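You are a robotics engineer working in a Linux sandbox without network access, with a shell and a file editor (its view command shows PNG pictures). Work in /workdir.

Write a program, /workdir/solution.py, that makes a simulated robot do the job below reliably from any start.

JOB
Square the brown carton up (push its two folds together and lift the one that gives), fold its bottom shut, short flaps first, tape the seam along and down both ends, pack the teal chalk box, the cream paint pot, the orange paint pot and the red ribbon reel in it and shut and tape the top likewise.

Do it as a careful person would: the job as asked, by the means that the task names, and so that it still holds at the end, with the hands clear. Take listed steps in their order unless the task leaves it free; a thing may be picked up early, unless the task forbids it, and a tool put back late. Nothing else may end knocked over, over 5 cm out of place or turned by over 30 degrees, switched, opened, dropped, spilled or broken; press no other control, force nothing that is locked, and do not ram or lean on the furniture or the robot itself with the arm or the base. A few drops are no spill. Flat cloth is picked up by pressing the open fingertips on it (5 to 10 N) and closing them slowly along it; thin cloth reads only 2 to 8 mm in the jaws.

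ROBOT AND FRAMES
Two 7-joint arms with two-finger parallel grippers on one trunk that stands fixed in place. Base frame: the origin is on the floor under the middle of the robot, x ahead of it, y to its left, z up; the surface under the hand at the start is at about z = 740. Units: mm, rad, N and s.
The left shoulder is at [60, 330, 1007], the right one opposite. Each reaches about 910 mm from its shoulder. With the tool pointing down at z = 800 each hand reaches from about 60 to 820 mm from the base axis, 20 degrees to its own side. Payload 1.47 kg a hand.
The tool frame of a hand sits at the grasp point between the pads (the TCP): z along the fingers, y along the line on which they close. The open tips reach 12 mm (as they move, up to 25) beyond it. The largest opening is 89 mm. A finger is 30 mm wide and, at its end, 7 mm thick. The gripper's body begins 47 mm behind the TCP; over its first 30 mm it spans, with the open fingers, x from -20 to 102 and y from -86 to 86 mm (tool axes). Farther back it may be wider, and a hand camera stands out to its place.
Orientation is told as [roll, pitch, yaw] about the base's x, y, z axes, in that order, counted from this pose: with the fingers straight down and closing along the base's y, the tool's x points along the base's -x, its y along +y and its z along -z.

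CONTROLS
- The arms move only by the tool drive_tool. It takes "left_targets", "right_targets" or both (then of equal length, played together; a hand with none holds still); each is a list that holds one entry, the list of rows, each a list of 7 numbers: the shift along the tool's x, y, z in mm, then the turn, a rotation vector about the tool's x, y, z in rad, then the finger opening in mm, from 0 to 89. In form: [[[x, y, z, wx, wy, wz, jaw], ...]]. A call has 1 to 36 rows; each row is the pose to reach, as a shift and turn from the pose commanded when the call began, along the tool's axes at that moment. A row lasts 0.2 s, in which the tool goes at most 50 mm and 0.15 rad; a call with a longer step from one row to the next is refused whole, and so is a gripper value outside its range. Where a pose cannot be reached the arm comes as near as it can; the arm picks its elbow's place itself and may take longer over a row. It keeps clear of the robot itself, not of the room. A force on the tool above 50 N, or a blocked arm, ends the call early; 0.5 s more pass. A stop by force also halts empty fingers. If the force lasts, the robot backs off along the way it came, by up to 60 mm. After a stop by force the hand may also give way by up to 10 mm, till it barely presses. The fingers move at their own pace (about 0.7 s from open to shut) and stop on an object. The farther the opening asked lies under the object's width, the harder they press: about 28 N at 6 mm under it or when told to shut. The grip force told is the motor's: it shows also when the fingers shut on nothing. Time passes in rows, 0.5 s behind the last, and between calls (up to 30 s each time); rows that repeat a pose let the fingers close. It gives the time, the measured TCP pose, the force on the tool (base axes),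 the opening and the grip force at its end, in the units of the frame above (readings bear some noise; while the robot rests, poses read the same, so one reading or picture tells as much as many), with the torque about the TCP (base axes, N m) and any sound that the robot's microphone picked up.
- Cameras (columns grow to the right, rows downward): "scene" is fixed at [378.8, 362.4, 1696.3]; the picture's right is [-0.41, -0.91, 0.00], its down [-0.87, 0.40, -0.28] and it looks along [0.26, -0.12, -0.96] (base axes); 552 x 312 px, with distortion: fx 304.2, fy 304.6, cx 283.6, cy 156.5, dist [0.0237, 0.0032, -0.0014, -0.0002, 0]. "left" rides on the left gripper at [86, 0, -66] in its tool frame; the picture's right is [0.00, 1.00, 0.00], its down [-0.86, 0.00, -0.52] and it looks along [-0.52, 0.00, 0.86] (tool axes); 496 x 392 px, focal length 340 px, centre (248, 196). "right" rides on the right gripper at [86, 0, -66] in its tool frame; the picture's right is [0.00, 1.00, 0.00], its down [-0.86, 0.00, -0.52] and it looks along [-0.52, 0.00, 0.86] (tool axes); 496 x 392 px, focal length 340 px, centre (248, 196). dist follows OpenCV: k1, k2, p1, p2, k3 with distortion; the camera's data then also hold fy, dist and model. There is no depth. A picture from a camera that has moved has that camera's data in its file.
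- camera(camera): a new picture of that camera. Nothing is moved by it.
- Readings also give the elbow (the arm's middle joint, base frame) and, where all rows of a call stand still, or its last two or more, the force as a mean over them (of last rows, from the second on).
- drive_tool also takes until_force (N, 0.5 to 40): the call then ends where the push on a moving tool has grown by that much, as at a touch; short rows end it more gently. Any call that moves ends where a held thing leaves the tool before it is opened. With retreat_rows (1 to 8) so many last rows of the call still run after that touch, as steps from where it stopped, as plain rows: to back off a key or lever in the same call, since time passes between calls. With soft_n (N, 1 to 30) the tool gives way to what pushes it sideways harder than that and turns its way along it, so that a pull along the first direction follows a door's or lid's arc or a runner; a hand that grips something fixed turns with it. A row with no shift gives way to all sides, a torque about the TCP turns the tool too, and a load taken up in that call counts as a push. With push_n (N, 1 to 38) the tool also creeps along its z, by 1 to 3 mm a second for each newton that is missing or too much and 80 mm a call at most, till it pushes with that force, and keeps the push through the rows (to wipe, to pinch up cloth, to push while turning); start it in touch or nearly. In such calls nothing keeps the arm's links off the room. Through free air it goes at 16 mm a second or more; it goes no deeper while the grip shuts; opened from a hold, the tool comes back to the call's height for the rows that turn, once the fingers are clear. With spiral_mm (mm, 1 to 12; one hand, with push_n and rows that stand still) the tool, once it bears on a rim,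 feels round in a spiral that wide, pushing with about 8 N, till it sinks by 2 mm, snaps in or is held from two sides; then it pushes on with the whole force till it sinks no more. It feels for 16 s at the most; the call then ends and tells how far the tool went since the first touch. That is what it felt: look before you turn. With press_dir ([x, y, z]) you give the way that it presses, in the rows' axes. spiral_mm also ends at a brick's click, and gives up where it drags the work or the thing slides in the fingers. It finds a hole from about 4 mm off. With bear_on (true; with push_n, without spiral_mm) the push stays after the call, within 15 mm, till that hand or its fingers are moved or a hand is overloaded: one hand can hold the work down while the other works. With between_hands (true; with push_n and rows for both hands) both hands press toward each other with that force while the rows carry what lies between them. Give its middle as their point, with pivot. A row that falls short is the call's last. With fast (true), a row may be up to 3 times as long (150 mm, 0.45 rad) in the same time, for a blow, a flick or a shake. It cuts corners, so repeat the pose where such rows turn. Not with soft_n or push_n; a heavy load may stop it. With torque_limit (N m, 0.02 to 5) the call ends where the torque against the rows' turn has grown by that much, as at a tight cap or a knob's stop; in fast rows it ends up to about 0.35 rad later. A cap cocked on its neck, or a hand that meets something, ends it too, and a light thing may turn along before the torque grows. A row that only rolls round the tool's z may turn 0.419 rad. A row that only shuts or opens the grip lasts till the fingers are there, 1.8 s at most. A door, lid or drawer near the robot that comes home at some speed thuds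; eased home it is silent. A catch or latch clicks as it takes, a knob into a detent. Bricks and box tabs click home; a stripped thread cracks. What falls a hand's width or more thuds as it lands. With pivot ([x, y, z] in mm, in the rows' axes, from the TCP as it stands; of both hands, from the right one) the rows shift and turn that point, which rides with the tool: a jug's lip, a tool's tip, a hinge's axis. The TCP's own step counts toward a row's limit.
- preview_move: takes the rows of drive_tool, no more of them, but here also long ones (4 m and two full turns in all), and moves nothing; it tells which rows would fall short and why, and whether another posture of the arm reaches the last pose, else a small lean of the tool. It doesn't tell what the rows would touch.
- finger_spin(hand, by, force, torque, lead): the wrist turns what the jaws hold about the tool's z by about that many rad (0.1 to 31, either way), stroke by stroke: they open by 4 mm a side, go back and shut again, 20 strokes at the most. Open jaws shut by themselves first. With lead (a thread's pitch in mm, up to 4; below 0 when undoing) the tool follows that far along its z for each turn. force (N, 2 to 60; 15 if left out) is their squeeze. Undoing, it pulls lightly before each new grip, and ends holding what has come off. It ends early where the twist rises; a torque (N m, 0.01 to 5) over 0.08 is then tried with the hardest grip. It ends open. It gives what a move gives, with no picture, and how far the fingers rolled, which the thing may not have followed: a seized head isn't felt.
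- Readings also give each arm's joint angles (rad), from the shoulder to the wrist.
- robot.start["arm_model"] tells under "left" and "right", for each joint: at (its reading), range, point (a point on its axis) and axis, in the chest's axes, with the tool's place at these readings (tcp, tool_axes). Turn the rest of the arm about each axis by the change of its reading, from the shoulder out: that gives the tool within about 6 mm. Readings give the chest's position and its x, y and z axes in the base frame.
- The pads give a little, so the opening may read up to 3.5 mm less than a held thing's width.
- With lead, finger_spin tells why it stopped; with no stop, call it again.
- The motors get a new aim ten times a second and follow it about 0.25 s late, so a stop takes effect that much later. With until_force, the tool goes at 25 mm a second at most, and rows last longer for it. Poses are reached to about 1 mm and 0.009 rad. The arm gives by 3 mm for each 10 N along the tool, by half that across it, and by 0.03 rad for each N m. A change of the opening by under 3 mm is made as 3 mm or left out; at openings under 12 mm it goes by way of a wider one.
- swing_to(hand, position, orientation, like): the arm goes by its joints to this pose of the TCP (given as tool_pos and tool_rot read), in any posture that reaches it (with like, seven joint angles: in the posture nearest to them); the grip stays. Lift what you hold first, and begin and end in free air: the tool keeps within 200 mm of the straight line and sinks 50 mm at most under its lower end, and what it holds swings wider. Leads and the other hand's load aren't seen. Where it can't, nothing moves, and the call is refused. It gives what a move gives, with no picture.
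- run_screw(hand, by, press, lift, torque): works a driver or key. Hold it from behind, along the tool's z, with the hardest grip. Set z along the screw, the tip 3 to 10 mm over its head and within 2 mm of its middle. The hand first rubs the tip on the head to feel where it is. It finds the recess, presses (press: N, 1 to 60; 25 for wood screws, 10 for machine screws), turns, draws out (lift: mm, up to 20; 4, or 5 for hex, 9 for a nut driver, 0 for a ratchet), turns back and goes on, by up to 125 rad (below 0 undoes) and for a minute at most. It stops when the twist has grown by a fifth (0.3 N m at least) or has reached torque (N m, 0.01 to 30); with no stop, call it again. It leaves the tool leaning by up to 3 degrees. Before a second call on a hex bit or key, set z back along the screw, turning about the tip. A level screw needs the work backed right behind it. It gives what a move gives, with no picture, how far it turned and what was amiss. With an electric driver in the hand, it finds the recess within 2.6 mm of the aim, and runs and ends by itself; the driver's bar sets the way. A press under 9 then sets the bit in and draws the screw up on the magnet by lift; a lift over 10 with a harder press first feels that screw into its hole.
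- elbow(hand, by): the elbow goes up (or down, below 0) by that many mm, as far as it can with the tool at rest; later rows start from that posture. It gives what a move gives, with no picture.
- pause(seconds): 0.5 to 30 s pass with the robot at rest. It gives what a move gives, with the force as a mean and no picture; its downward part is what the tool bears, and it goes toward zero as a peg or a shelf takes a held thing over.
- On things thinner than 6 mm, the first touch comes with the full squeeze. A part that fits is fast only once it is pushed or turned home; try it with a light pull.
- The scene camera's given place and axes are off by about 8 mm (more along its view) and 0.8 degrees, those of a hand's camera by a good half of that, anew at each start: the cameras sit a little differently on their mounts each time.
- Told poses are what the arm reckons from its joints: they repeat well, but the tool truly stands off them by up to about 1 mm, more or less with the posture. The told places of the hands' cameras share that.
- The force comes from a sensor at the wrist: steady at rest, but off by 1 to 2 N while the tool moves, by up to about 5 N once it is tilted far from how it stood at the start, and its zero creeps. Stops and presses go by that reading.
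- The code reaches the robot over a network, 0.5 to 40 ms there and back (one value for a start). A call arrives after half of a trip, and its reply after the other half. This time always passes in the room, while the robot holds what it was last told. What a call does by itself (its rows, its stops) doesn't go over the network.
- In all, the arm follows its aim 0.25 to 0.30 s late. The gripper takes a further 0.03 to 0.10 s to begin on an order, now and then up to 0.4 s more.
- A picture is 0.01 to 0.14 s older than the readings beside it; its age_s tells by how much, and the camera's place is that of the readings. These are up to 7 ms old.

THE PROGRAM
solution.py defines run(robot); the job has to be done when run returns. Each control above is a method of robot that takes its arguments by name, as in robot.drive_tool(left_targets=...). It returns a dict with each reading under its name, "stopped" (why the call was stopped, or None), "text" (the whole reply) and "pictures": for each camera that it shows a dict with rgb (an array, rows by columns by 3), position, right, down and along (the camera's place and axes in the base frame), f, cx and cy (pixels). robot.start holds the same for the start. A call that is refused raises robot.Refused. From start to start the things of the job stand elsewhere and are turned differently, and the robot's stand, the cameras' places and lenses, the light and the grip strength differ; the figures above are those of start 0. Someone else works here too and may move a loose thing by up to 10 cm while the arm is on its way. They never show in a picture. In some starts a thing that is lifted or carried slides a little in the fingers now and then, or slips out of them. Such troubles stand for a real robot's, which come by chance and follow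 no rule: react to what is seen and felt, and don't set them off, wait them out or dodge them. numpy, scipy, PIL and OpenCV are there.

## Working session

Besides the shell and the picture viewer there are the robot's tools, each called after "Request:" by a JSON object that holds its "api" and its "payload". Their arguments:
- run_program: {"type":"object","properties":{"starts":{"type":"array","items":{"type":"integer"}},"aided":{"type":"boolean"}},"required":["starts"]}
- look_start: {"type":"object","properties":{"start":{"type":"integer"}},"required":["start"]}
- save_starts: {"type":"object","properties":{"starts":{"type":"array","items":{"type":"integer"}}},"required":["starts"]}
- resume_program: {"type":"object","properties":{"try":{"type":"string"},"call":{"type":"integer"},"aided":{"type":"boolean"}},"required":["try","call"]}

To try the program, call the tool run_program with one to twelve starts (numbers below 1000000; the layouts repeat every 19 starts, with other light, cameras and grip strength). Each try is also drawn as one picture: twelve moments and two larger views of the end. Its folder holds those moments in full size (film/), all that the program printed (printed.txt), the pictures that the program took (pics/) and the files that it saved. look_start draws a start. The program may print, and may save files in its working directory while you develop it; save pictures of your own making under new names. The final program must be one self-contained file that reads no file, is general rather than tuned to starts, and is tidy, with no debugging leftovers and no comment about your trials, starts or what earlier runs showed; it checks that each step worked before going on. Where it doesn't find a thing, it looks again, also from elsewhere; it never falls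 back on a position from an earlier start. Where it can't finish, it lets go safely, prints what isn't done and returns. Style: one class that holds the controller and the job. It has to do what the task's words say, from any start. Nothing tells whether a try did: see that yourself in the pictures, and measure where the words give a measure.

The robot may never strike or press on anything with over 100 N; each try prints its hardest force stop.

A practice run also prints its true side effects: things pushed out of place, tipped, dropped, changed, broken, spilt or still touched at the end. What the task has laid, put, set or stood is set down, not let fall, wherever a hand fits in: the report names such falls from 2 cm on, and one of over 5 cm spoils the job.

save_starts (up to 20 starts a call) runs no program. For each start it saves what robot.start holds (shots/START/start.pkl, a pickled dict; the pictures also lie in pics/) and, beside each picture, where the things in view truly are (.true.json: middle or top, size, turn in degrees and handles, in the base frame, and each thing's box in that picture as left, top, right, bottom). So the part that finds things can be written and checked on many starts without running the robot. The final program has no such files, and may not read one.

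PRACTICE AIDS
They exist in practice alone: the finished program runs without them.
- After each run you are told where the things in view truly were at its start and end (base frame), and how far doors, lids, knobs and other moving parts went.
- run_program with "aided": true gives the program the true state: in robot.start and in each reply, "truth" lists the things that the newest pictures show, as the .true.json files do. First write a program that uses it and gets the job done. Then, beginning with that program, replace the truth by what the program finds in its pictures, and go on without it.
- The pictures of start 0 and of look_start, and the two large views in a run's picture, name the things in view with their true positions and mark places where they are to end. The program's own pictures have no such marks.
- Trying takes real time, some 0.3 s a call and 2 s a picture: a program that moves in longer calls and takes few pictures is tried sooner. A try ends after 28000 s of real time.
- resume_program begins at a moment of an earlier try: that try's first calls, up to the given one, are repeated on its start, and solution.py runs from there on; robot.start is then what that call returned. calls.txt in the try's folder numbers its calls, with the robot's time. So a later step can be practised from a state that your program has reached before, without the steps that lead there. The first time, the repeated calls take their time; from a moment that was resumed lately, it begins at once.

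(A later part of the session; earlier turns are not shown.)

```bash
cd /workdir; cat src/d_find.py src/f_flaps.py
```

```text
    # Finding things

    def look(self, height=1080.0, **ways):
        """Flies the hands to their viewpoints and returns what they see."""
        self.fly(height, **ways)
        return [self.view(hand) for hand in ways]

    def overhead(self, hand, x, y, distance=420.0):
        """A view straight down on a point of the table, or from as near to it as the arm gets."""
        way = viewpoint(vec(min(x, 820), min(y, (self.side or 475) - 170), TABLE), distance=distance)
        return self.look(**{hand: self.within_reach(hand, way)})

    def park(self, *hands):
        for hand in hands:
            self.fly(1080, **{hand: (vec(330, 250 if hand == 'left' else -270, 1100), tool(0), 89)})

    def locate(self, shape, guesses, spread, views, span=130, least=0.6):
        """The values of a shape near one of the guesses or within a span of it; None if the pictures don't show it."""
        best = (least, None)
        for wide, guess in itertools.product((0, span) if span else (0,), guesses):
            if best[0] < 0.85:
                start = self.search(shape, guess, views, wide, range(-30, 31, 6)) if wide else guess
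                values, share = self.fit(shape, start, spread, views)
                if share > best[0]:
                    best = (share, values)
        return best[1]

    def slot_is_left(self, place, views):
        """Whether the dark slots between the blank's upper flaps lie on the side against its yaw."""
        middle, u, v = axes(place, 11)
        darkness = []
        for side in (-1, 1):
            points = middle + np.array([[u * (side * 35 + a) + v * b for a in range(-8, 9)]
                                        for b in (-110, -90, -70, 70, 90, 110)])
            light = np.vstack([self.sample(view['tint'][..., 2].copy(), self.project(view, points)) for view in views])
            darkness.append(np.nan_to_num(np.ptp(light, axis=1)).sum())
        return darkness[0] > darkness[1]

    def survey(self):
        """Finds the blank, measures the cameras' mounts on it, and maps the table and the things on it."""
        for x in (500, 620, 400):
            views = self.look(right=(vec(x, -120, 1090), tool(-90), 89)) + self.look(left=(vec(x, 220, 1090), tool(90), 89))
            blank = self.search(flat_blank, (x, 50, -90), views, 240, range(-90, 90, 8), 20)
            blank, share = self.fit(flat_blank, blank, (50, 50, 20), views, (20, 12, 6, 5), calibrate=True)
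            if share > 0.6:
                break
        else:
            raise Unfinished("the flat carton wasn't found")
        x, y = np.clip(blank[0], 420, 600), np.clip(blank[1], -40, 140)
        self.park('right')
        views += self.look(left=(vec(x, y + 10, 1080), tool(-90), 89))
        views += self.look(0, left=(vec(x - 40, y + 120, 900), tool(0, 10), 89))
        left = self.overhead('left', x - 60, 300) + self.overhead('left', x + 130, 300)
        views += self.look(right=(vec(x, y - 80, 1080), tool(90), 89))
        views += self.look(0, right=(vec(x - 40, y - 110, 920), tool(0, 10), 89))
        right = self.overhead('right', x + 130, y - 60) + self.overhead('right', x + 20, y - 310)
        views += left + right
        blank, _ = self.fit(flat_blank, blank, (50, 50, 20), views, (8, 5, 3, 3), calibrate=True)
        blank[2] = wrap(blank[2] + (90 if self.slot_is_left(blank, views[:2]) else 270)) - 90
        self.carton, self.shape = vec(*blank, FLAT), lying_tube
        self.front = self.table_front(views, round(blank[0]) - 60) or blank[0] - 130
        self.side = self.table_side(left, self.front) or 450.0
        self.leaflet = self.leaflet_foot(views, self.front, self.side - 480) or (self.front + 375, self.side - 480, 0)
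        for name in GOODS:
            self.places[name] = self.spot(name, left)
        self.places['gun'] = self.spot_gun(right[1:])
        for name in [name for name, place in self.places.items() if place is None]:
            self.find(name)

    def blobs(self, view, colour, height):
        """Points at a height under the middles of a picture's patches of a colour."""
        mask = cv2.morphologyEx((self.likeness(view, colour) > 0.6).astype(np.uint8), cv2.MORPH_OPEN, np.ones((4, 4)))
        _, _, stats, middles = cv2.connectedComponentsWithStats(cv2.dilate(mask, np.ones((7, 7))))
        for area, middle in zip(stats[1:, 4], middles[1:]):
            ray = view['basis'] @ vec(*((middle - view['centre']) / view['f']), 1)
            depth = (TABLE + height - view['position'][2]) / ray[2]
            if depth > 0 and 900 < area * (depth / view['f']) ** 2 < 14000:
                yield view['position'] + ray * depth

    def spot(self, name, views):
        """Where one of the goods stands on the table, or None."""
        colour, length, width, height = GOODS[name]
        shape, best = good(name), (0.55, None)
        for point in [point for view in views for point in self.blobs(view, colour, height * 0.7)]:
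            if self.front - 10 < point[0] < self.front + 540 and self.side - 640 < point[1] < self.side + 10:
                guess = self.search(shape, (*point[:2], 0), views, 16, range(0, 180, 10) if length > width else [0], 4)
                place, share = self.fit(shape, guess, (20, 20, 20), views, (8, 5, 3))
                if share > best[0]:
                    best = (share, place)
        return best[1]

    def spot_gun(self, views):
        """Where the tape gun lies, or None: its red handle leads away from the red hub of its roll."""
        handle = np.array([(x, -17, -12) for x in range(-130, -30, 10)]) - GUN_HUB
        best = (0.7, None)
        for view in views:
            for hub in self.blobs(view, 'red', 54):
                lines = np.array([hub + handle @ turn(Z, yaw).T for yaw in range(360)])
                red = self.sample(cv2.GaussianBlur(self.likeness(view, 'red'), (0, 0), 4), self.project(view, lines), 0)
                yaw = wrap(red.mean(axis=1).argmax())
                if red.mean(axis=1).max() > 0.45:
                    place, share = self.fit(lying_gun, (*(hub - turn(Z, yaw) @ GUN_HUB)[:2], yaw), (20, 20, 20), views)
                    best = max(best, (share, place), key=lambda pair: pair[0])
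        return best[1]

    def find(self, name):
        """Looks for the gun or one of the goods, first where it last was."""
        hand, y = ('right', self.side - 780) if name == 'gun' else ('left', self.side - 170)
        last = [self.places[name][:2]] if self.places.get(name) is not None else []
        inward = -150 if hand == 'left' else 150
        for x, y in last + [(self.front + depth, y + aside) for aside in (0, inward) for depth in (300, 140, 430)]:
            views = self.overhead(hand, x, y, 400)
            place = self.spot_gun(views) if name == 'gun' else self.spot(name, views)
            if place is not None:
                self.places[name] = place
                return place
        raise Unfinished(f"the {name} wasn't found")

    def find_carton(self, shape, *guesses, spread=(15, 15, 6, 4, 10, 5)):
        """Looks at the carton from both sides and notes how it stands; returns the views."""
        spread = spread[:len(guesses[0])]
        target = np.mean([points.mean(axis=0) for points, _ in shape(guesses[0])], axis=0)
        for yaws, tilt, distance in (((100, -80), 33, 430), ((125, -110), 30, 460), ((70, -130), 25, 400)):
            views = self.look(**{hand: self.within_reach(hand, viewpoint(target, yaw, tilt, distance))
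                                 for hand, yaw in zip(HANDS, yaws)})
            values = self.locate(shape, guesses, spread, views)
            if values is not None:
                self.carton, self.shape = values, shape
                return views
        raise Unfinished("the carton isn't as it should be")

    def obstacles(self, *without):
        """Blocks for the wall, the leaflet, what stands behind and on the far right, and the loose things."""
        foot, forth, _ = axes(self.leaflet)
        blocks = [(500, self.side + 510, 0, 2000, 500, 0, 3000), (500, self.side - 1245, 0, 2000, 300, 0, 835),
                  (self.front + 720, self.side - 130, 0, 200, 130, 0, 835)]
        blocks += [(*(foot + forth * (back + 100))[:2], self.leaflet[2], 100, 235, 0, top)
                   for back, top in ((-5, 790), (12, 845), (32, 900), (52, 955), (72, 1010))]
        for name, place in self.places.items():
            if name in without or place is None:
                continue
            if name == 'gun':
                middle, u, v = axes(place)
                blocks += [(*(middle + u * a + v * b)[:2], place[2], *size) for a, b, *size in (
                    (36, 10, 0, 0, 54, 798), (-88, -17, 65, 11, 0, 783), (55, -25, 100, 25, 13, 798))]
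            else:
                _, length, width, height = GOODS[name]
                size = (length / 2, width / 2, 0) if length > width else (0, 0, width / 2)
                blocks.append((*place[:3], *size, TABLE + height))
        return blocks

    @staticmethod
    def rim_balls(place, length, width):
        """Small balls round a footprint on the table."""
        middle, u, v = axes(place, 10)
        rim = [(a, b) for a in np.linspace(-1, 1, 15) for b in (-1, 1)]
        rim += [(a, b) for a in (-1, 1) for b in np.linspace(-0.8, 0.8, 9)]
        return np.array([(*(middle + u * a * length / 2 + v * b * width / 2), 1) for a, b in rim])

    def arm_room(self, hand, way, blocks):
        """The gap that elbow and forearm keep at a way point; far below zero if it is out of reach."""
        q = self.inverse(hand, *way[:2])
        if q is None:
            return -100.0
        other = self.chain[HANDS[hand == 'left']]['point'][0]
        return self.gap(self.arm_balls(hand, q), blocks + [(*other[:2], 0, 0, 0, 90, 1400)])

    def choose(self, options, blocks, enough=18.0):
        """The value of the option (value, cost, balls, {hand: way points}) with most room for its cost, and that room."""
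        ranked = []
        for value, cost, balls, ways in options:
            ways = [(hand, way) for hand in ways for way in ways[hand]]
            balls = np.vstack([*balls, *(self.hand_balls(*way) for _, way in ways)])
            ranked.append((min(enough, self.gap(balls, blocks)), cost, value, ways))
        best = (-np.inf, None, None)
        for room, cost, value, ways in sorted(ranked, key=lambda option: option[1] - option[0]):
            for hand, way in ways:
                if room - cost > best[0]:
                    room = min(room, self.arm_room(hand, way, blocks))
            if room - cost > best[0]:
                best = (room - cost, value, room)
        return best[1:]
    # Folding the flaps

    def fold_flaps(self):
        """Folds the short flaps and holds them down while the long ones are folded over them."""
        top, u, v = axes(self.carton, WAIST[self.shape] + HEIGHT / 2)
        yaw = self.carton[2]

        def far_short(fold, lever, off=0.0, lift=0.0):
            """The left hand's far finger draws the flap in; its near finger ends on the other short flap."""
            rotation = tool(yaw - 90, 10)
            point = (top + u * LENGTH / 2 + v * 30 + Z * (lift - CARD) + (Z * cos(fold) - u * sin(fold)) * lever
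                     + (u * cos(fold) + Z * sin(fold)) * (CARD + off))
            return point - u * 44.5 - rotation @ vec(-15, 0, tip_reach(89)), rotation, 89

        def near_short(fold, lever, off=0.0, lift=0.0):
            hinge = top - u * LENGTH / 2 - v * 15 + Z * (lift - CARD)
            return on_flap(hinge, -u, fold, lever, turn(u, 10) @ palm_frame(-u, 30), 0, off)

        def right_edge(fold, sunk=0.0):
            """The fingers' ends bear on the flap's edge, which keeps the carton from sliding."""
            edge = (Z * cos(fold) + v * sin(fold)) * (FLAP + 1 - sunk) + (Z * sin(fold) - v * cos(fold)) * CARD
            return top - v * WIDTH / 2 - u * 84 + edge - palm_frame(-v, 30) @ vec(2, 0, tip_reach(0)), palm_frame(-v, 30), 0

        def right_long(fold, lever, off=0.0, lift=0.0):
            return on_flap(top - v * WIDTH / 2 - u * 84 + Z * lift, -v, fold, lever, palm_frame(-v, 30), 0, off)

        def left_long(fold, lever, off=0.0, lift=0.0):
            rotation = frame(-Z * cos(30) - v * sin(30), u)
            return on_flap(top + v * WIDTH / 2 - u * 80 + Z * lift, v, fold, lever, rotation, 0, off)

        self.ensure(self.fly(1060, left=far_short(0, 68, 10, 50), right=near_short(0, 60, 15, 50)),
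                    "the short flaps can't be reached")
        self.move_both((far_short(0, 68, 10), near_short(0, 60, 12)), step=15)
        stages = ((0, 68, 0, 60), (8, 66, 10, 56), (16, 64, 22, 52), (26, 63, 36, 48), (38, 62, 52, 44),
                  (50, 62, 68, 42), (62, 63, 84, 40), (78, 64, 94, 40), (96, 65, 96, 40))
        self.move_both(*((far_short(*stage[:2]), near_short(*stage[2:])) for stage in stages), step=5)
        self.move('right', near_short(96, 40, 30), near_short(96, 20, 100), raised(right_edge(0), 50), raised(right_edge(0), 8),
                  step=25, rest=2)
        zero = self.force('right')
        self.move('right', raised(right_edge(0), 1), step=4)
        self.ensure(self.press('right', -Z, 5, 0.4, zero, 2), "the long flap isn't where it should be")
        sunk = self.aim['right'][0][2] - right_edge(0)[0][2] + 2
        self.move('right', *(raised(right_edge(fold, 3.5), sunk) for fold in range(4, 49, 4)), step=4)
        self.move('left', far_short(96, 65, 0, 40), (far_short(96, 65, 0, 110)[0] + v * 30,), step=20)
        self.move('right', *(right_long(*stage) for stage in ((56, 62), (64, 55), (75, 50), (91, 50))), step=5)
        self.move('left', left_long(0, 68, 25, 60), left_long(0, 68, 12))
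        spiral = ((0, 68), (8, 65), (16, 62), (24, 59), (32, 56), (42, 53), (52, 51), (62, 50), (75, 50), (91, 50))
        self.move('left', *(left_long(*stage) for stage in spiral), step=5, rest=2)
        self.move_both(*((left_long(*stage), right_long(*stage))
                         for stage in ((70, 50), (45, 50), (30, 50, 10), (30, 50, 30, 60))), step=10)

    def shut(self):
        for _ in range(3):
            self.bring_to_station()
            self.fold_flaps()
            self.find_carton(self.shape, *((*self.carton[:3], 90, *folds) for folds in ((86, 42), (65, 3))),
                             spread=(15, 15, 6, 2, 5, 10))
            if self.carton[5] > 28:
                return
        raise Unfinished("the flaps didn't fold")

    def hold_flaps(self):
        """Closes the left hand's fingers on both long flaps until they lie flat, and presses on them."""
        top, u, _ = axes(self.carton, WAIST[self.shape] + HEIGHT / 2)
        rotation = tool(self.carton[2], 25)

        def closing(fold):
            opening = min(89.0, WIDTH - 2 * (58 * sin(fold) - CARD * cos(fold)))
            point = top - u * 80 + Z * (58 * cos(fold) + CARD * sin(fold))
            return point - rotation @ vec(-15, 0, tip_reach(opening)), rotation, opening

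        self.ensure(self.fly(1080, left=(*raised(closing(40), 40)[:2], 89)), "the long flaps can't be reached")
        zero = self.force('left')
        self.move('left', (*closing(40)[:2], 89), step=10)
        self.move('left', *(closing(fold) for fold in range(42, 91, 4)), step=4)
        self.press('left', -Z, 16, 0.5, zero)
```

```bash
cd /workdir; cat src/e_square.py
```

```text
    # Squaring the carton up

    @staticmethod
    def fold_ways(values, height=0.0):
        """Both hands just outside the two folds of the lying tube."""
        middle, u, _ = axes(values, height)
        half = u * (LENGTH / 2 + WIDTH / 2 * cos(values[3]) + 5)
        rise = Z * WIDTH * (sin(values[3]) - sin(FLAT))
        return palm(middle - half, -u, 5), palm(middle + half + rise, u, 15, camera=-1)

    @staticmethod
    def side_way(hand, at, half, pitch, tilt=24.0):
        """A hand on its side of something at (x, y, z, yaw), the fingers raised by pitch from straight down."""
        out = along(at[3] + (90 if hand == 'left' else -90))
        return palm(vec(*at[:3]) + out * half, out, tilt, along(at[3]) * sin(pitch) - Z * cos(pitch))

    def place_for_blank(self):
        """The place nearest to the blank where there is room to open it and to stand it up."""
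        def option(place):
            middle, u, v = axes(place)
            leaning = [(*(middle + u * (SLIDE - 189 - rise) + v * b + Z * rise), 1)
                       for rise in (20, 55) for b in range(-120, 121, 20)]
            opened = (*(middle + u * (SLIDE - 75) + Z * 88), place[2] + 90)
            ways = zip(self.fold_ways((*place, FLAT)), (self.side_way(hand, opened, 140, 40, 36) for hand in HANDS))
            away = np.linalg.norm(place - self.carton[:3])
            cost = (away > 0) * 5 + away / 60 + abs(place[2] + 90) / 6 + abs(place[1] - 50) / 60
            return place, cost, [self.rim_balls(place, 372, 248), leaning], dict(zip(HANDS, ways))

        nearest = max(self.front + 118, 420)
        places = [vec(*place) for place in itertools.product(
            np.arange(nearest, max(nearest + 1, 601), 20), range(-40, 161, 15), range(-104, -75, 7))]
        fine = np.array(list(itertools.product(range(-12, 13, 6), range(-8, 9, 4), range(-4, 5, 2))))
        places = list(self.choose(map(option, places), self.obstacles())[0] + fine)
        if abs(self.carton[2] + 90) < 19 and nearest - 15 < self.carton[0] < 615:
            places.append(self.carton[:3])
        return self.choose(map(option, places), self.obstacles())[0]

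    def drag_route(self, goal):
        """Places that the blank passes on its way to a goal, turning where there is room."""
        def option(pivot):
            stops = np.array([self.carton[:3], (*pivot, self.carton[2]), (*pivot, goal[2]), goal])
            route = [a + (b - a) * part for a, b in zip(stops, stops[1:]) for part in np.arange(1, 9) / 8]
            length = np.linalg.norm(np.diff(stops[:, :2], axis=0), axis=1).sum()
            return route, length / 50, [self.rim_balls(place, 372, 248) for place in route[3:]], {}

        pivots = [goal[:2] + (dx, dy) for dx in range(-60, 41, 20) for dy in range(-80, 81, 20)]
        return self.choose([option(pivot) for pivot in pivots if pivot[0] > self.front + 85], self.obstacles())[0]

    def drag_blank(self, goal):
        """Slides the blank towards a place under the fingertips of both hands."""
        swing = np.clip(wrap(goal[2] - self.carton[2]), -90, 90)
        route = self.drag_route(vec(*goal[:2], self.carton[2] + swing))

        def tips(place, heights):
            yaw = place[2] - self.carton[2] - swing / 2
            return tuple((vec(*place[:2], height) + along(yaw + side) * 95, tool(yaw), 0)
                         for side, height in zip((90, -90), heights))

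        above = TABLE + tip_reach(0) + 20 + WIDTH * sin(self.carton[3])
        self.ensure(self.fly(1000, **dict(zip(HANDS, tips(self.carton, (above, above))))), "the blank can't be reached")
        zero = {hand: self.force(hand) for hand in HANDS}
        if all(self.touch(hand, -Z * 22, 3) for hand in HANDS):
            for hand in HANDS:
                self.press(hand, -Z, 6.5, 0.25, zero[hand])
            heights = [self.aim[hand][0][2] for hand in HANDS]
            self.move_both(*(tips(place, heights) for place in route), step=10, spin=0.06)
            self.carton[:3] = route[-1]
        self.rise(40)

    def rise(self, by):
        self.move_both([raised(self.aim[hand], by) for hand in HANDS], step=20)

    def take_folds(self):
        """Sets the fingertips against the two folds; returns the points where they touch, or None."""
        views = self.look(1000, **dict(zip(HANDS, self.fold_ways(self.carton, 130))))
        values = self.locate(lying_tube, [self.carton], (10, 10, 4, 1), views, span=0, least=0.5)
        if values is None or np.linalg.norm(values - self.carton) > 12:
            return None
        u = along(self.carton[2])
        self.move_both(self.fold_ways(self.carton, 30), self.fold_ways(self.carton, 12), step=20)
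        for hand, way, corner, clear in zip(HANDS, self.fold_ways(self.carton), (3.3, 9.8), (0.5, 2.0)):
            if hand == 'left' or self.carton[3] < FLAT + 2:
                if not self.touch(hand, -Z * 19, 3) or self.aim[hand][0][2] > way[0][2] + corner + 4:
                    return None
                self.shift(hand, Z * clear)
            else:
                self.shift(hand, -Z * 2.5)
        self.shift('left', u * 5, step=3)
        if not self.touch('right', -u * 25, 4 if self.carton[3] < 15 else 1.5):
            return None
        return [self.aim[hand][0] + self.aim[hand][1] @ vec(side * FINGER_EDGE, 0, tip_reach(60))
                for hand, side in zip(HANDS, (-1, 1))]

    def open_tube(self, left, right, slide):
        """Pushes the folds together and lifts the right one until the walls stand upright."""
        u, start = along(self.carton[2]), max(FLAT, self.carton[3])
        hinge = right - (u * cos(start) + Z * sin(start)) * WIDTH

        def squeezing(angle, preload, tilt, slid):
            lift = 30 * (sin(tilt) - sin(5))
            angle -= math.degrees(math.asin(lift / LENGTH))
            low = left + u * slid * slide + Z * lift
            high = hinge + u * slid * slide + (u * cos(angle) + Z * sin(angle)) * WIDTH - Z * min(2, angle / 20)
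            inward = unit(high - low) * preload
            return palm(low + inward * (1, 1, 0), -u, tilt), palm(high - inward, u, 15, camera=-1)

        stages = [(6, 13, 5, 0), (10, 11, 5, 0), (15, 8, 5, 0), (20, 6, 5, 0), (30, 4, 5, 0),
                  (45, 2, 5, 0.18), (60, 1, 5, 0.45), (75, 1, 9, 0.82), (88, 1, 15, 1)]
        stages = [stage for stage in stages if stage[0] > start]
        stages = [(start, stages[0][1], 5, 0)] * 3 + stages
        if not self.move_both(*(squeezing(*stage) for stage in stages), step=5, spin=0.04):
            return False
        return self.move('right', palm(hinge + u * (slide + 7) + Z * 144.5, u, 15, camera=-1), step=3)

    def bend_past_square(self, corner):
        """The left hand takes over on the upper wall and leans the tube over, so that it springs back to square."""
        u = along(self.carton[2])
        landing = (vec(*corner[:2], TABLE + WIDTH + 2 * CARD + tip_reach(0)) + u * 38, tool(self.carton[2] + 180), 0)
        start = self.aim['left'][0]
        self.move('left', (start - u * 12 - Z * 3, None, 64), (start - u * 28 + Z * 60,), (start - u * 28 + Z * 185,),
                  raised(landing, 20), step=20, rest=4)
        zero = self.force('left')
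        self.move('left', raised(landing, -2), step=5, rest=3)
        if not self.press('left', -Z, 11, 0.3, zero, 1.5):
            return
        start = self.aim['right'][0]
        self.move('right', (start + u * 20 + Z * 5, None, 66), (start + u * 40 + Z * 60,), step=10)

        def arc(first, angles):
            return [(self.aim['left'][0] + (u * (cos(a) - cos(first)) + Z * (sin(a) - sin(first))) * WIDTH,)
                    for a in angles]

        self.move('left', *arc(87, range(89, 138, 2)), step=6, rest=4, push_n=11)
        self.sync()
        self.shift('left', Z * 2)
        self.move('left', *arc(135, range(132, 94, -3)), step=8)
        self.shift('left', Z * 25, step=5)

    def square_up(self):
        for _ in range(10):
            if 74 < self.carton[3] < 108:
                return
            flat = self.carton[3] < 12
            goal = self.place_for_blank() if flat else self.carton[:3]
            guesses = [self.carton]
            if not np.array_equal(goal, self.carton[:3]):
                self.drag_blank(goal)
            else:
                slide = SLIDE if flat else 0.0
                folds = self.take_folds()
                if folds and self.open_tube(*folds, slide):
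                    u = along(self.carton[2])
                    self.bend_past_square(folds[0] + u * slide)
                    guesses = [(*(folds[0] + u * (slide + 105 + 75 * cos(corner)))[:2], self.carton[2], corner)
                               for corner in (82, 60, 40, 20, FLAT)]
                self.rise(50)
            self.find_carton(lying_tube, *guesses, spread=(20, 20, 8, 10 if len(guesses) > 1 or not flat else 0.5))
        raise Unfinished("the carton didn't open")

    # Turning the carton

    def place_for_carton(self):
        """The place with room for folding, taping, turning over and packing."""
        def option(place):
            floor, u, v = axes(place)
            ring = [(*(floor + along(a) * 138 + Z * 10), 2) for a in range(0, 360, 10)]
            roll = [(*(floor + u * (198 + 45 * cos(a)) + v * b + Z * (147 + 45 * sin(a))), 9)
                    for a in (-90, -60, -30, 0, 30) for b in (-16, 16)]
            ways = {hand: [self.side_way(hand, (*(floor + Z * rise), yaw), half, -45) for rise, yaw, half in (
                (124, 0, 135), (113, place[2], 100), (51, place[2], 100))] for hand in HANDS}
            ways['left'] += [self.packing_way(name, place) for name in GOODS]
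            ways['right'] += [gun_pose(GUN_SEAT, floor + u * s + Z * (level + h), u, slope) for level in (103, 175)
                              for s, h, slope in ((137, 30, 88), (120, -62, 88), (-134, -12, 34), (-120, -55, 34))]
            cost = abs(place[0] - 510) / 25 + abs(place[1] - 45) / 25 + abs(place[2] + 14) / 2 + abs(floor @ v - 175) / 20
            return place, cost, [ring, roll], ways

        nearest = max(self.front + 110, 440)
        places = itertools.product(np.arange(nearest, max(nearest + 1, 571), 15), range(0, 121, 15), (-10, -14, -18))
        # The taping arm clears the robot's body only where the seam's line passes it on the left.
        places = [vec(*place) for place in places if 140 < vec(*place[:2], 0) @ along(place[2] + 90) < 210]
        return self.choose(map(option, places), self.obstacles())[0]

    def rows_through(self, ways):
        return [row for a, b in zip(ways, ways[1:]) for row in self.between(a, b, self.rows_for(a, b, 25, 0.1))]

    def carrying_style(self, hand, stages, half, angle):
        """The hand's easiest way points through stages (place, part done, gap), as a function of the squeeze."""
        def style(pitch, first, last):
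            def way(at, part, gap):
                raising = pitch + angle * (0.5 - part) / (2 if gap > 30 else 1)
                return self.side_way(hand, at, half + gap, raising, first + (last - first) * min(1, part * 1.2))
            return lambda squeeze=0.0: [way(at, part, gap or -squeeze) for at, part, gap in stages]

        def merit(ways):
            first, rows = ways()[0], self.rows_through(ways())
            q = self.inverse(hand, *first[:2])
            if q is None:
                return -2000
            ease, _, course = self.best_posture(hand, first, q, rows)
            balls = [self.hand_balls(*row) for row in rows] + [self.arm_balls(hand, q) for q in course[::3]]
            return ease + 2 * min(15, self.gap(np.vstack(balls), self.obstacles()))

        best = (-np.inf, None)
        for values in itertools.product((0, -10, -20, 10) if angle else (0, 15, 30, -15), (24, 36, 48), (24, 36)):
            if best[0] < 28:
                best = max(best, (merit(style(*values)), style(*values)), key=lambda pair: pair[0])
        return best[1]

    def carry(self, start, end, half, height, angle=0, clear=22.0):
        """Takes the carton between both hands from start to end, (x, y, z, yaw), and tips its far side down by angle."""
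        up, side = vec(0, 0, 1, 0), along(start[3] + 90)
        high = [vec(*at[:2], height, at[3]) for at in (start, end)]
        stages = [(start + up * 150, 0, 35), (start + up * 50, 0, clear), (start, 0, clear), (start, 0, 0)]
        stages += [(high[0] + (high[1] - high[0]) * k / 12, k / 12, 0) for k in range(13)]
        stages += [(end + up * 5, 1, 0), (end, 1, 0), (end, 1, 3), (end, 1, 22), (end + up * 130, 1, 35)]
        styles = [self.carrying_style(hand, stages, half, angle) for hand in HANDS]

        def pairs(first, last, squeeze=0.0):
            return list(zip(*(ways(squeeze) for ways in styles)))[first:last]

        self.ensure(self.fly(1050, **dict(zip(HANDS, pairs(0, 1)[0]))), "the carton can't be reached")
        for hand, ways in zip(HANDS, styles):
            self.set_elbow(hand, self.rows_through(ways()))
        self.ensure(self.move_both(*pairs(1, 3), step=20, rest=3), "the hands didn't get beside the carton")
        zero = self.force('left') - self.force('right')
        self.move_both(*pairs(3, 4, -2), step=6)
        squeeze, force = -1.0, 0.0
        while force < 7.5 and squeeze < 11:
            squeeze += np.clip((9 - force) * 0.5, 1, 3)
            self.move_both(*pairs(3, 4, squeeze), step=2, rest=3)
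            force = (self.force('left') - self.force('right') - zero) @ side / 2
        if force > 5:
            self.ensure(self.move_both(*pairs(4, -4, squeeze), step=12, spin=0.07), "the carton couldn't be carried")
            self.move_both(*pairs(-4, -2, squeeze), step=2)
            self.move_both(*pairs(-2, None), step=15)
        else:
            self.move_both(*pairs(0, 3)[::-1], step=15)
        return force > 5

    def stand_up(self):
        """Stands the tube on its top flaps, bottom up."""
        self.station = self.place_for_carton()
        for _ in range(3):
            x, y, yaw, corner = self.carton
            if self.carry(vec(x, y, TABLE + CARD + sin(corner) * WIDTH / 2, yaw + 90),
                          vec(*self.station[:2], TABLE + WAIST[standing_tube], 0), 113.5, TABLE + 155, 90,
                          18 + WIDTH / 2 * abs(cos(corner))):
                self.find_carton(standing_tube, (*self.station[:2], -90, 90, 0, 0))
                return
            self.find_carton(lying_tube, self.carton)
        raise Unfinished("the carton couldn't be stood up")

    def bring_to_station(self):
        """Sets the carton on its place; from far round it is first held by its ends."""
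        level = TABLE + WAIST[self.shape] + 10
        for _ in range(5):
            place = self.carton[:3]
            if np.linalg.norm(place[:2] - self.station[:2]) < 14 and abs(place[2] - self.station[2]) < 3:
                return
            across, half, goal = (90, 113.5, -52) if place[2] < -62 else (0, 78.5, self.station[2])
            if self.carry(vec(*place[:2], level, place[2] + across), vec(*self.station[:2], level, goal + across),
                          half, level + 12):
                place = (*self.station[:2], goal)
            self.find_carton(self.shape, (*place, *self.carton[3:]))
        raise Unfinished("the carton couldn't be brought to its place")

    def turn_over(self):
        """Tips the carton onto its far end and from there onto its taped bottom."""
        for before, after, height, shape, goal in (
                (124, 113.5, 180, carton_on_end, self.station),
                (113.5, 51.5, 175, upright_carton, vec(*self.station, 90, 0, 0))):
            for _ in range(3):
                if self.carry(vec(*self.carton[:2], TABLE + before, self.carton[2]),
                              vec(*goal[:2], TABLE + after, goal[2]), 78.5, TABLE + height, 90):
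                    break
                self.find_carton(self.shape, self.carton)
            else:
                raise Unfinished("the carton couldn't be turned over")
            self.find_carton(shape, goal)
```

```bash
cd /workdir; cat src/g_tape.py src/h_pack.py; cat dev/mkdev.sh; ls dev; cat dev/hook.py 2>/dev/null
```

```text
    # Taping

    def gun_ways(self, slid=0.0):
        """The hand on the lying gun's handle, with the handle lifted, and on the way to standing the gun on its nose.

        slid is how far the gun has slid out of the fingers.
        """
        place = self.places['gun']
        middle, u, v = axes(place, GUN_HEIGHT)
        grip, nose = (middle + turn(Z, place[2]) @ point for point in (GUN_GRIP - X * slid, NOSE))
        arms = [turn(v, 27 + more) @ (grip - nose) for more in range(0, 36, 5)]
        lifted = vec(*grip[:2], nose[2] + arms[0][2])
        drawn = u * np.clip(np.linalg.norm((grip - self.chain['right']['point'][0])[:2]) - 500, 0, 100)
        tipping = [(lifted + arm - arms[0] - drawn * k / 7, tool(place[2], 20 - 5 * k), 0) for k, arm in enumerate(arms)]
        return (grip, tool(place[2], 20), 20), (lifted, tool(place[2], 20), 20), tipping[1:]

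    def seat_seen(self):
        """The TCP's x and y in the gun's axes and the tool's lean to the gun, by where the hub of its roll shows."""
        position, rotation = self.pose('right')

        def hub(values):
            basis = rotation @ tool(0, values[2]).T
            return placed(GUN[1:2], position - basis @ vec(*values[:2], GUN_SEAT[0][2]), basis)

        views = [{**self.view('right'), 'darkest': -9}]
        for back, lean in itertools.product((0, 12, -10, 24), (45, 35, 55)):
            values, share = self.fit(hub, (GUN_SEAT[0][0] - back, GUN_SEAT[0][1], lean), (10, 3, 5), views, (40, 20, 10, 4))
            if share > 0.7:
                return values
        raise Unfinished("the tape gun doesn't sit in the hand as it should")

    def measure_seat(self):
        """Notes how the gun sits in the fingers, where it may have slid."""
        x, _, lean = self.seat_seen()
        self.seat = (vec(x, *GUN_SEAT[0][1:]), tool(0, lean + self.lean_error))

    def take_gun(self):
        for _ in range(5):
            grip, lifted, tipping = self.gun_ways()
            views = self.look(1060, right=(grip[0] + Z * 130, grip[1], 89))
            place = self.spot_gun(views)
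            if place is None or np.linalg.norm(place - self.places['gun']) > 15:
                self.find('gun')
                continue
            self.places['gun'] = place
            grip, lifted, tipping = self.gun_ways()
            self.move('right', (grip[0] + Z * 50, grip[1], 46), step=20)
            if self.move('right', grip[:2], step=4, until_force=6):
                self.grip('right', 20)
                if 17 < self.width('right') < 26:
                    self.move('right', lifted, step=6)
                    self.grip('right', 0)
                    if self.width('right') > 15:
                        self.held['right'], self.seat = ('tape gun', self.width('right')), GUN_SEAT
                        self.lean_error = 45 - self.seat_seen()[2]
                        self.move('right', *tipping, step=10, spin=0.05)
                        self.fly(pace=0.5, right=self.within_reach('right', raised(self.aim['right'], 60)))
                        return
            self.grip('right', 46)
            self.shift('right', Z * 80, step=15)
            self.find('gun')
        raise Unfinished("the tape gun couldn't be picked up")

    def put_gun_back(self):
        grip, lifted, tipping = self.gun_ways(GUN_SEAT[0][0] - self.seat[0][0])
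        self.fly(990, 0.6, right=raised(tipping[-1], 25))
        self.move('right', *tipping[::-1], (lifted[0] - Z * 8, lifted[1]), step=6, spin=0.05)
        self.held.pop('right')
        self.grip('right', 20)
        self.move('right', grip, step=6)
        self.grip('right', 46)
        self.shift('right', Z * 100, step=20)

    def lay_tape(self):
        """Rolls tape up the far wall, along the seam and down the near wall, and cuts it there."""
        top, u, v = axes(self.carton, WAIST[self.shape] + HEIGHT / 2 + CARD)

        def roller(s, h, slope, aside=0.0):
            return gun_pose(self.seat, top + u * s + v * aside + Z * h, u, slope)

        def roll(*ways, step=8, spin=0.08):
            self.ensure(self.move('right', *ways, step=step, spin=spin, rest=3), "the tape gun didn't get along")
            return self.force('right') - zero

        def wall_press(side, h, slope, s, give):
            for _ in range(5):
                missing = 5.2 - side * roll(roller(side * s, h, slope), step=4) @ u
                if abs(missing) < 0.3:
                    break
                s -= np.clip(missing * give, -7, 7)
            return s

        self.ensure(self.fly(1000, 0.6, right=roller(137, 30, 88, -170)), "the tape gun can't be brought to the carton")
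        self.measure_seat()
        self.hold_flaps()
        zero = self.force('right')
        roll(roller(137, 30, 88), roller(137, -62, 88), step=15)
        zero = self.force('right')
        s = wall_press(1, -62, 88, 118, 2.3)
        roll(roller(s, -8, 88))
        roll(*(roller(s + ds, h, 88) for ds, h in ((0.5, 0.6), (1.5, 4), (2.2, 7), (1.3, 9), (-1.4, 10.5), (-5.5, 11))), step=4)
        level = 14.5
        for s, slope in ((103, 88), (103, 88), (80, 86), (55, 84), (20, 70), (-30, 60), (-70, 55), (-108, 50)):
            give = 0.45 + 2.1 * cos(slope + 9) ** 2
            level += (roll(roller(s, level - 7.5 * give, slope))[2] - 7.5) * give
            if s == 55:
                start = self.aim['left'][0]
                self.move('left', (start + Z * 30, None, 44), (start + Z * 60 + v * 170,), step=25)
        rotation = frame(-Z * cos(20) - v * sin(20), u)
        corner = (top + v * 45 + u * 30 - rotation @ vec(0, -9, tip_reach(0)), rotation, 0)
        self.move('left', raised(corner, 60), raised(corner, 6), step=20, rest=3)
        self.press('left', -Z, 15, 0.4, self.force('left'), 6)
        roll(roller(-112, 24, 50), roller(-132, 14, 36), roller(-134, -12, 34), step=6, spin=0.05)
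        zero = self.force('right')
        s = wall_press(-1, -12, 34, 121.5, 1.4)
        for h in (-30, -55):
            s -= (5.2 + roll(roller(-s, h, 34)) @ u) * 1.4
        self.heard = []
        for slope in range(38, 71, 4):
            roll(roller(-s, -55, slope))
            if any('snap' in sound for sound in self.heard):
                break
        roll(roller(-150, -45, slope), roller(-155, 40, slope), step=15)
        self.shift('left', Z * 60, step=20)
        self.park('left')
        self.move('right', roller(-120, 50, slope), roller(40, 50, 80, -170), step=20, spin=0.06)
        self.measure_seat()

    def tape_shows(self, views):
        """Whether the pictures show tape along the seam and down both ends."""
        top, u, _ = axes(self.carton, WAIST[self.shape] + HEIGHT / 2 + CARD)
        stretches = [[top + u * s for s in range(-100, 101, 10)]]
        stretches += [[top + u * s - Z * h for h in range(10, 41, 5)] for s in (-114, 114)]
        return [max(np.mean(self.sample(self.likeness(view, 'orange'), self.project(view, np.array(points)), 0) > 0.65)
                    for view in views) for points in stretches]

    def tape(self):
        self.park('left')
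        self.take_gun()
        self.lay_tape()
        self.put_gun_back()
        views = self.find_carton(self.shape, (*self.carton[:3], 90, 90, 90), spread=(15, 15, 6, 2, 1, 5))
        self.tape_shows(views)

    # Packing

    @staticmethod
    def packing_way(name, place):
        """The hand where it lets go of one of the goods in the carton."""
        grip, lean, offset, yaw, floor, opening = PACKING[name]
        point, u, _ = axes(place, floor + grip)
        return point + u * offset, tool(place[2] + yaw, lean), opening

    @staticmethod
    def grasps(name, place, step):
        """Options for gripping one of the goods at a place as it is held in the carton."""
        _, length, width, _ = GOODS[name]
        grip, lean = PACKING[name][:2]
        for yaw in (place[2], place[2] + 180) if length > width else range(0, 360, step):
            way = (axes(place, grip)[0], tool(yaw, lean), width + 18)
            yield way, abs(wrap(yaw)) / 45, [], {'left': [way, raised(way, 110)]}

    def around(self, name):
        return self.obstacles(name) + [(*self.carton[:3], 116, 81, 0, 920)]

    def draw_in(self, name):
        """Slides one of the goods under the fingertips to where the hand can take it."""
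        _, length, width, height = GOODS[name]
        place, options = self.places[name], []
        for bearing, distance in itertools.product(range(150, 301, 25), (45, 70, 100, 130)):
            by = along(bearing) * distance
            swept = [self.rim_balls(place + by * part, length, width) * (1, 1, 1, -8) for part in (0.4, 0.7, 1)]
            options += [(by, cost + distance / 20, swept, ways) for _, cost, _, ways in self.grasps(name, place + by, 45)]
        by, _ = self.choose(options, self.around(name), 24)
        options = []
        for yaw, lean in itertools.product(range(0, 360, 30), (0, -15, 15, -30, 30, -45, 45)):
            rotation = tool(yaw, lean)
            way = (axes(place, height)[0] - rotation @ vec(-FINGER_EDGE * np.sign(lean), 0, tip_reach(0)), rotation, 0)
            options.append((way, abs(lean) / 8 + abs(wrap(yaw)) / 60, [],
                            {'left': [raised(way, 50), (way[0] + by, rotation, 0)]}))
        way, room = self.choose(options, self.around(name), 24)
        self.ensure(room > 0 and self.fly(1000, left=raised(way, 40)), f"the {name} is out of reach")
        self.move('left', raised(way, 7), step=10, rest=2)
        zero = self.force('left')
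        if self.touch('left', -Z * 14, 2.5):
            self.press('left', -Z, 6, 0.3, zero)
            self.shift('left', by, step=8)
            self.places[name] = place + by
        self.shift('left', Z * 50, step=15)

    def pick(self, name):
        width = GOODS[name][2]
        for _ in range(8):
            way, room = self.choose(self.grasps(name, self.places[name], 10), self.around(name))
            if room < 7:
                self.draw_in(name)
                self.find(name)
                continue
            place = self.spot(name, self.look(1000, left=raised(way, 110)))
            if place is None or np.linalg.norm((place - self.places[name])[:2]) > 12:
                self.find(name)
                continue
            self.places[name] = place
            way, _ = self.choose(self.grasps(name, place, 10), self.around(name))
            self.fly(left=raised(way, 50))
            if self.move('left', way, step=5, until_force=5):
                self.grip('left', 0)
                if abs(self.width('left') - width) < 6:
                    self.held['left'] = (name, self.width('left'))
                    self.shift('left', Z * 30, step=6, rest=2)
                    return
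                self.grip('left', way[2])
            self.shift('left', Z * 80, step=15)
            self.find(name)
        raise Unfinished(f"the {name} couldn't be picked up")

    def put_in(self, name):
        way = self.packing_way(name, self.carton)
        self.ensure(self.fly(990, 0.8, left=(vec(*way[0][:2], 985), way[1], 0)), f"the {name} can't be brought over the carton")
        self.move('left', (way[0] + Z * 8,), step=10, until_force=5)
        self.touch('left', -Z * 16, 2.5)
        self.held.pop('left')
        self.grip('left', way[2])
        self.move('left', (vec(*way[0][:2], 985),), step=15)
        del self.places[name]

    def pack(self):
        self.park('right')
        for name in GOODS:
            self.pick(name)
            self.put_in(name)
        self.find_carton(self.shape, self.carton)

    # The whole job

    def let_go(self):
        """Sets down what the hands hold and takes them clear."""
        if 'right' in self.held:
            self.put_gun_back()
        self.rise(60)

    def work(self):
        steps = [('finding the things', self.survey), ('squaring the carton up', self.square_up),
                 ('standing it up', self.stand_up),
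                 ('shutting the bottom', self.shut), ('taping the bottom', self.tape),
                 ('turning it over', self.turn_over), ('packing', self.pack),
                 ('shutting the top', self.shut), ('taping the top', self.tape)]
        for index, (_, step) in enumerate(steps):
            try:
                step()
            except (Unfinished, self.robot.Refused) as trouble:
                print(f'Stopped: {trouble}. Not done: ' + ', '.join(name for name, _ in steps[index:]) + '.')
                self.let_go()
                return
        self.park(*HANDS)


def run(robot):
    CartonJob(robot).work()
#!/bin/bash
# mkdev.sh 'python body of run(robot)'
cd /workdir; for f in src/*.py; do cat $f; done > solution.py; cat dev/hook.py >> solution.py
python3 - "$1" <<'P' >> solution.py
import sys
print('def run(robot):'); print('    try:')
for l in sys.argv[1].split('\n'): print('        '+l)
print('    except Exception: log(*[l for l in traceback.format_exc().split(chr(10)) if chr(94) not in l][-5:])')
P
python3 -m py_compile solution.py
base.py
c1.py
col.py
e1.py
e10.py
e11.py
e12.py
e13.py
e14.py
e15.py
e16.py
e17.py
e18.py
e19.py
e2.py
e20.py
e21.py
e22.py
e23.py
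e24.py
e25.py
e26.py
e27.py
e3.py
e4.py
e5.py
e6.py
e7.py
e8.py
e9.py
hook.py
lg.sh
lgs.sh
mk.sh
mkdev.sh
mont.py
mv.sh
off.py
pk.py
shut.py
t1.py
t10.py
t11.py
t12.py
t13.py
t14.py
t15.py
t16.py
t2.py
t3.py
t4.py
t5.py
t6.py
t7.py
t8.py
t9.py
vis.py

import builtins, pickle, time, sys, traceback
np.set_printoptions(precision=1, suppress=True, linewidth=200)
def log(*a):
    with open('log.txt', 'a') as f: builtins.print(*a, file=f)
def caller():
    f = sys._getframe(2); out = []
    while f and len(out) < 2:
        n = f.f_code.co_name
        if n not in ('play', 'move', 'move_both', 'shift', 'note', 'fly', 'look', 'wrapped', 'touch', 'press', 'grip', '<listcomp>', '<genexpr>', 'roll'): out.append(n)
        f = f.f_back
    return '<'.join(out)
I = lambda v: np.round(v).astype(int)
class Dev(CartonJob):
    verbose = ()
    def __init__(s, robot):
        s.n = 0; s.truth = {}; s.lt = []; s.np = 0
        s.keep(robot.start)
        super().__init__(robot)
    def keep(s, rep):
        s.lt = rep.get('truth') or []
        for t in s.lt: s.truth[t['name']] = t
    def note(s, rep):
        s.n += 1; s.keep(rep); who = caller()
        if rep.get('stopped') and 'as much as was asked' not in rep['stopped']: log('  #%d STOP' % s.n, who, rep['stopped'][:90])
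        for l in rep['text'].split('\n'):
            if 'out of reach' in l: log('  #%d SHORT' % s.n, who, l[:5], l[l.find('row'):][:130])
        for k in rep:
            if 'hardest' in k and rep[k] != s.__dict__.get('hard'): s.hard = rep[k]; log('  #%d >>' % s.n, who, k, rep[k], I(vec(*rep['left_elbow'])), I(vec(*rep['right_elbow'])))
        r = super().note(rep)
        if s.side:
            m = s.wall_room(s.joints('left'))
            if m < 20: log('  #%d WALL %.0f' % (s.n, m), who, I(s.joints('left') * 10), I(s.pose('left')[0]))
        if 'set_elbow' in who: s.swings = s.__dict__.get('swings', 0) + 1
        big = max(np.linalg.norm(s.force(h)) for h in HANDS) > 32
        if big or any(v in who for v in s.verbose) or (rep.get('heard') and 'rip' not in rep['heard']):
            log('  #%d' % s.n, who[:12], 'S' if rep['stopped'] else '', *['%s%s F%s w%.0f' % (h[0], I(s.pose(h)[0]), s.force(h), s.width(h)) for h in HANDS], rep.get('heard') or '', s.cs())
        return r
    def cs(s):
        T = {t['name']: t for t in s.lt}; c = T.get('brown carton')
        a = ' '.join('%s%s=%.0f' % (n[13], {'bott': 'B', 'top ': 'T', 'wall': 'W'}[n.split(' ', 3)[3][:4]], t['now']) for n, t in sorted(T.items()) if 'now' in t and n.startswith('brown carton') and abs(t['now']) >= 1 and 'back wall' not in n and 'right wall' not in n)
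        return ('C%s y%d t%d ' % (I(c['centre']), c['yaw'], c['tilt']) if c else '') + a
    def view(s, hand):
        rep = s.robot.camera(camera=hand); s.n += 1; s.keep(rep); p = rep['pictures'][hand]
        pickle.dump((dict(p), s.lt, {k: v for k, v in s.now.items() if k.startswith(('left', 'right'))}, s.mount, s.grey), open('v_%03d%s.pkl' % (s.n, hand[0]), 'wb'))
        return s.develop(hand, p)
    def fit(s, shape, *a, **k):
        r = super().fit(shape, *a, **k); s.share = r[1]; s.__dict__.setdefault('shares', []).append(round(float(r[1]), 2)); return r
    def locate(s, *a, **k):
        s.shares = []; return super().locate(*a, **k)
    def state(s):
        pickle.dump({k: (v.__name__ if k == 'shape' and v else v) for k, v in s.__dict__.items() if k not in ('robot', 'now', 'lt', 'truth', 'move', 'move_both')}, open('s_%03d.pkl' % s.n, 'wb'))
def spy(name, show):
    inner = getattr(CartonJob, name)
    def wrapped(s, *a, **k):
        try: r = inner(s, *a, **k)
        except Exception as e:
            if not getattr(e, 'told', 0): log('#%d' % s.n, name, 'RAISED', repr(e), s.cs()); e.told = 1
            raise
        log('#%d' % s.n, name, *show(s, r, *a)); s.state(); return r
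    setattr(Dev, name, wrapped)
def thing(s, name):
    t = s.truth.get('red tape gun' if name == 'gun' else name)
    return (I(t['centre']), t.get('yaw'), t.get('tilt')) if t else None
def err(s, name):
    t = s.truth.get('red tape gun' if name == 'gun' else name); p = s.places.get(name)
    return None if t is None or p is None else '%s%s' % (name[:3], I(np.r_[p[:2] - t['centre'][:2], wrap(2 * (p[2] - t['yaw'])) / 2 if name[:3] in ('gun', 'tea') else 0]))
def seat_truth(s):
    g = [t for t in s.lt if t['name'] == 'red tape gun']
    if not g: return None
    p, R = s.pose('right'); c = R.T @ (vec(*g[0]['centre']) - p); h = R.T @ (vec(*g[0]['handles'][0]) - p); d = c - h
    ga = math.degrees(math.atan2(d[2], d[0])); RG = tool(0, ga)
    return '%.1f %s' % (ga, (-RG @ c + vec(-93.8, -17, 0) - RG @ h) / 2)
spy('survey', lambda s, r: (s.carton, s.front, s.side, s.leaflet, *[err(s, n) for n in s.places]))
spy('find_carton', lambda s, r, *a: (s.shape.__name__, s.carton, s.shares, s.cs()))
spy('place_for_blank', lambda s, r: (r,))
spy('place_for_carton', lambda s, r: (r,))
spy('take_folds', lambda s, r: (r and (r[1] - r[0]) @ along(s.carton[2]), '%.2f' % s.share))
spy('carry', lambda s, r, *a: (r, I(s.joints('left') * 10), I(s.joints('right') * 10), 'swings', s.__dict__.get('swings')))
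spy('find', lambda s, r, n: (n, r, err(s, n)))
spy('take_gun', lambda s, r: (s.places['gun'], seat_truth(s)))
spy('seat_seen', lambda s, r: (r, '%.2f' % s.share, 'true', seat_truth(s)))
if 0: spy('measure_seat', lambda s, r: (s.seat[0], '%.1f' % math.degrees(math.atan2(s.seat[1][0, 2], -s.seat[1][2, 2])), '%.2f' % s.share, 'true', seat_truth(s)))
spy('put_gun_back', lambda s, r: (thing(s, 'gun'),))
spy('tape_shows', lambda s, r, *a: (np.round(r, 2).tolist(),))
spy('pick', lambda s, r, n: (n, s.width('left'), I(s.joints('left') * 10)))
spy('put_in', lambda s, r, n: (n, thing(s, n), s.cs()))
for n in ('fold_flaps', 'hold_flaps', 'lay_tape'): spy(n, lambda s, r: (s.cs(),))
def restore(j, path):
    d = pickle.load(open(path, 'rb')); d['shape'] = globals().get(d['shape']); j.__dict__.update(d)
def resumed(robot, run, n):
    robot.start['arm_model'] = pickle.load(open('/workdir/sv/%s/start.pkl' % (int(run.split('start')[1]) % 19), 'rb'))['arm_model']
    j = Dev(robot); restore(j, '/workdir/runs/%s/s_%03d.pkl' % (run, n)); return j
def split_moves(j):
    mv, mb = j.move, j.move_both
    def move(hand, *ways, **k): return all([mv(hand, w, **k) for w in ways])
    def move_both(*pairs, **k): return all([mb(p, **k) for p in pairs])
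    j.move, j.move_both = move, move_both
```

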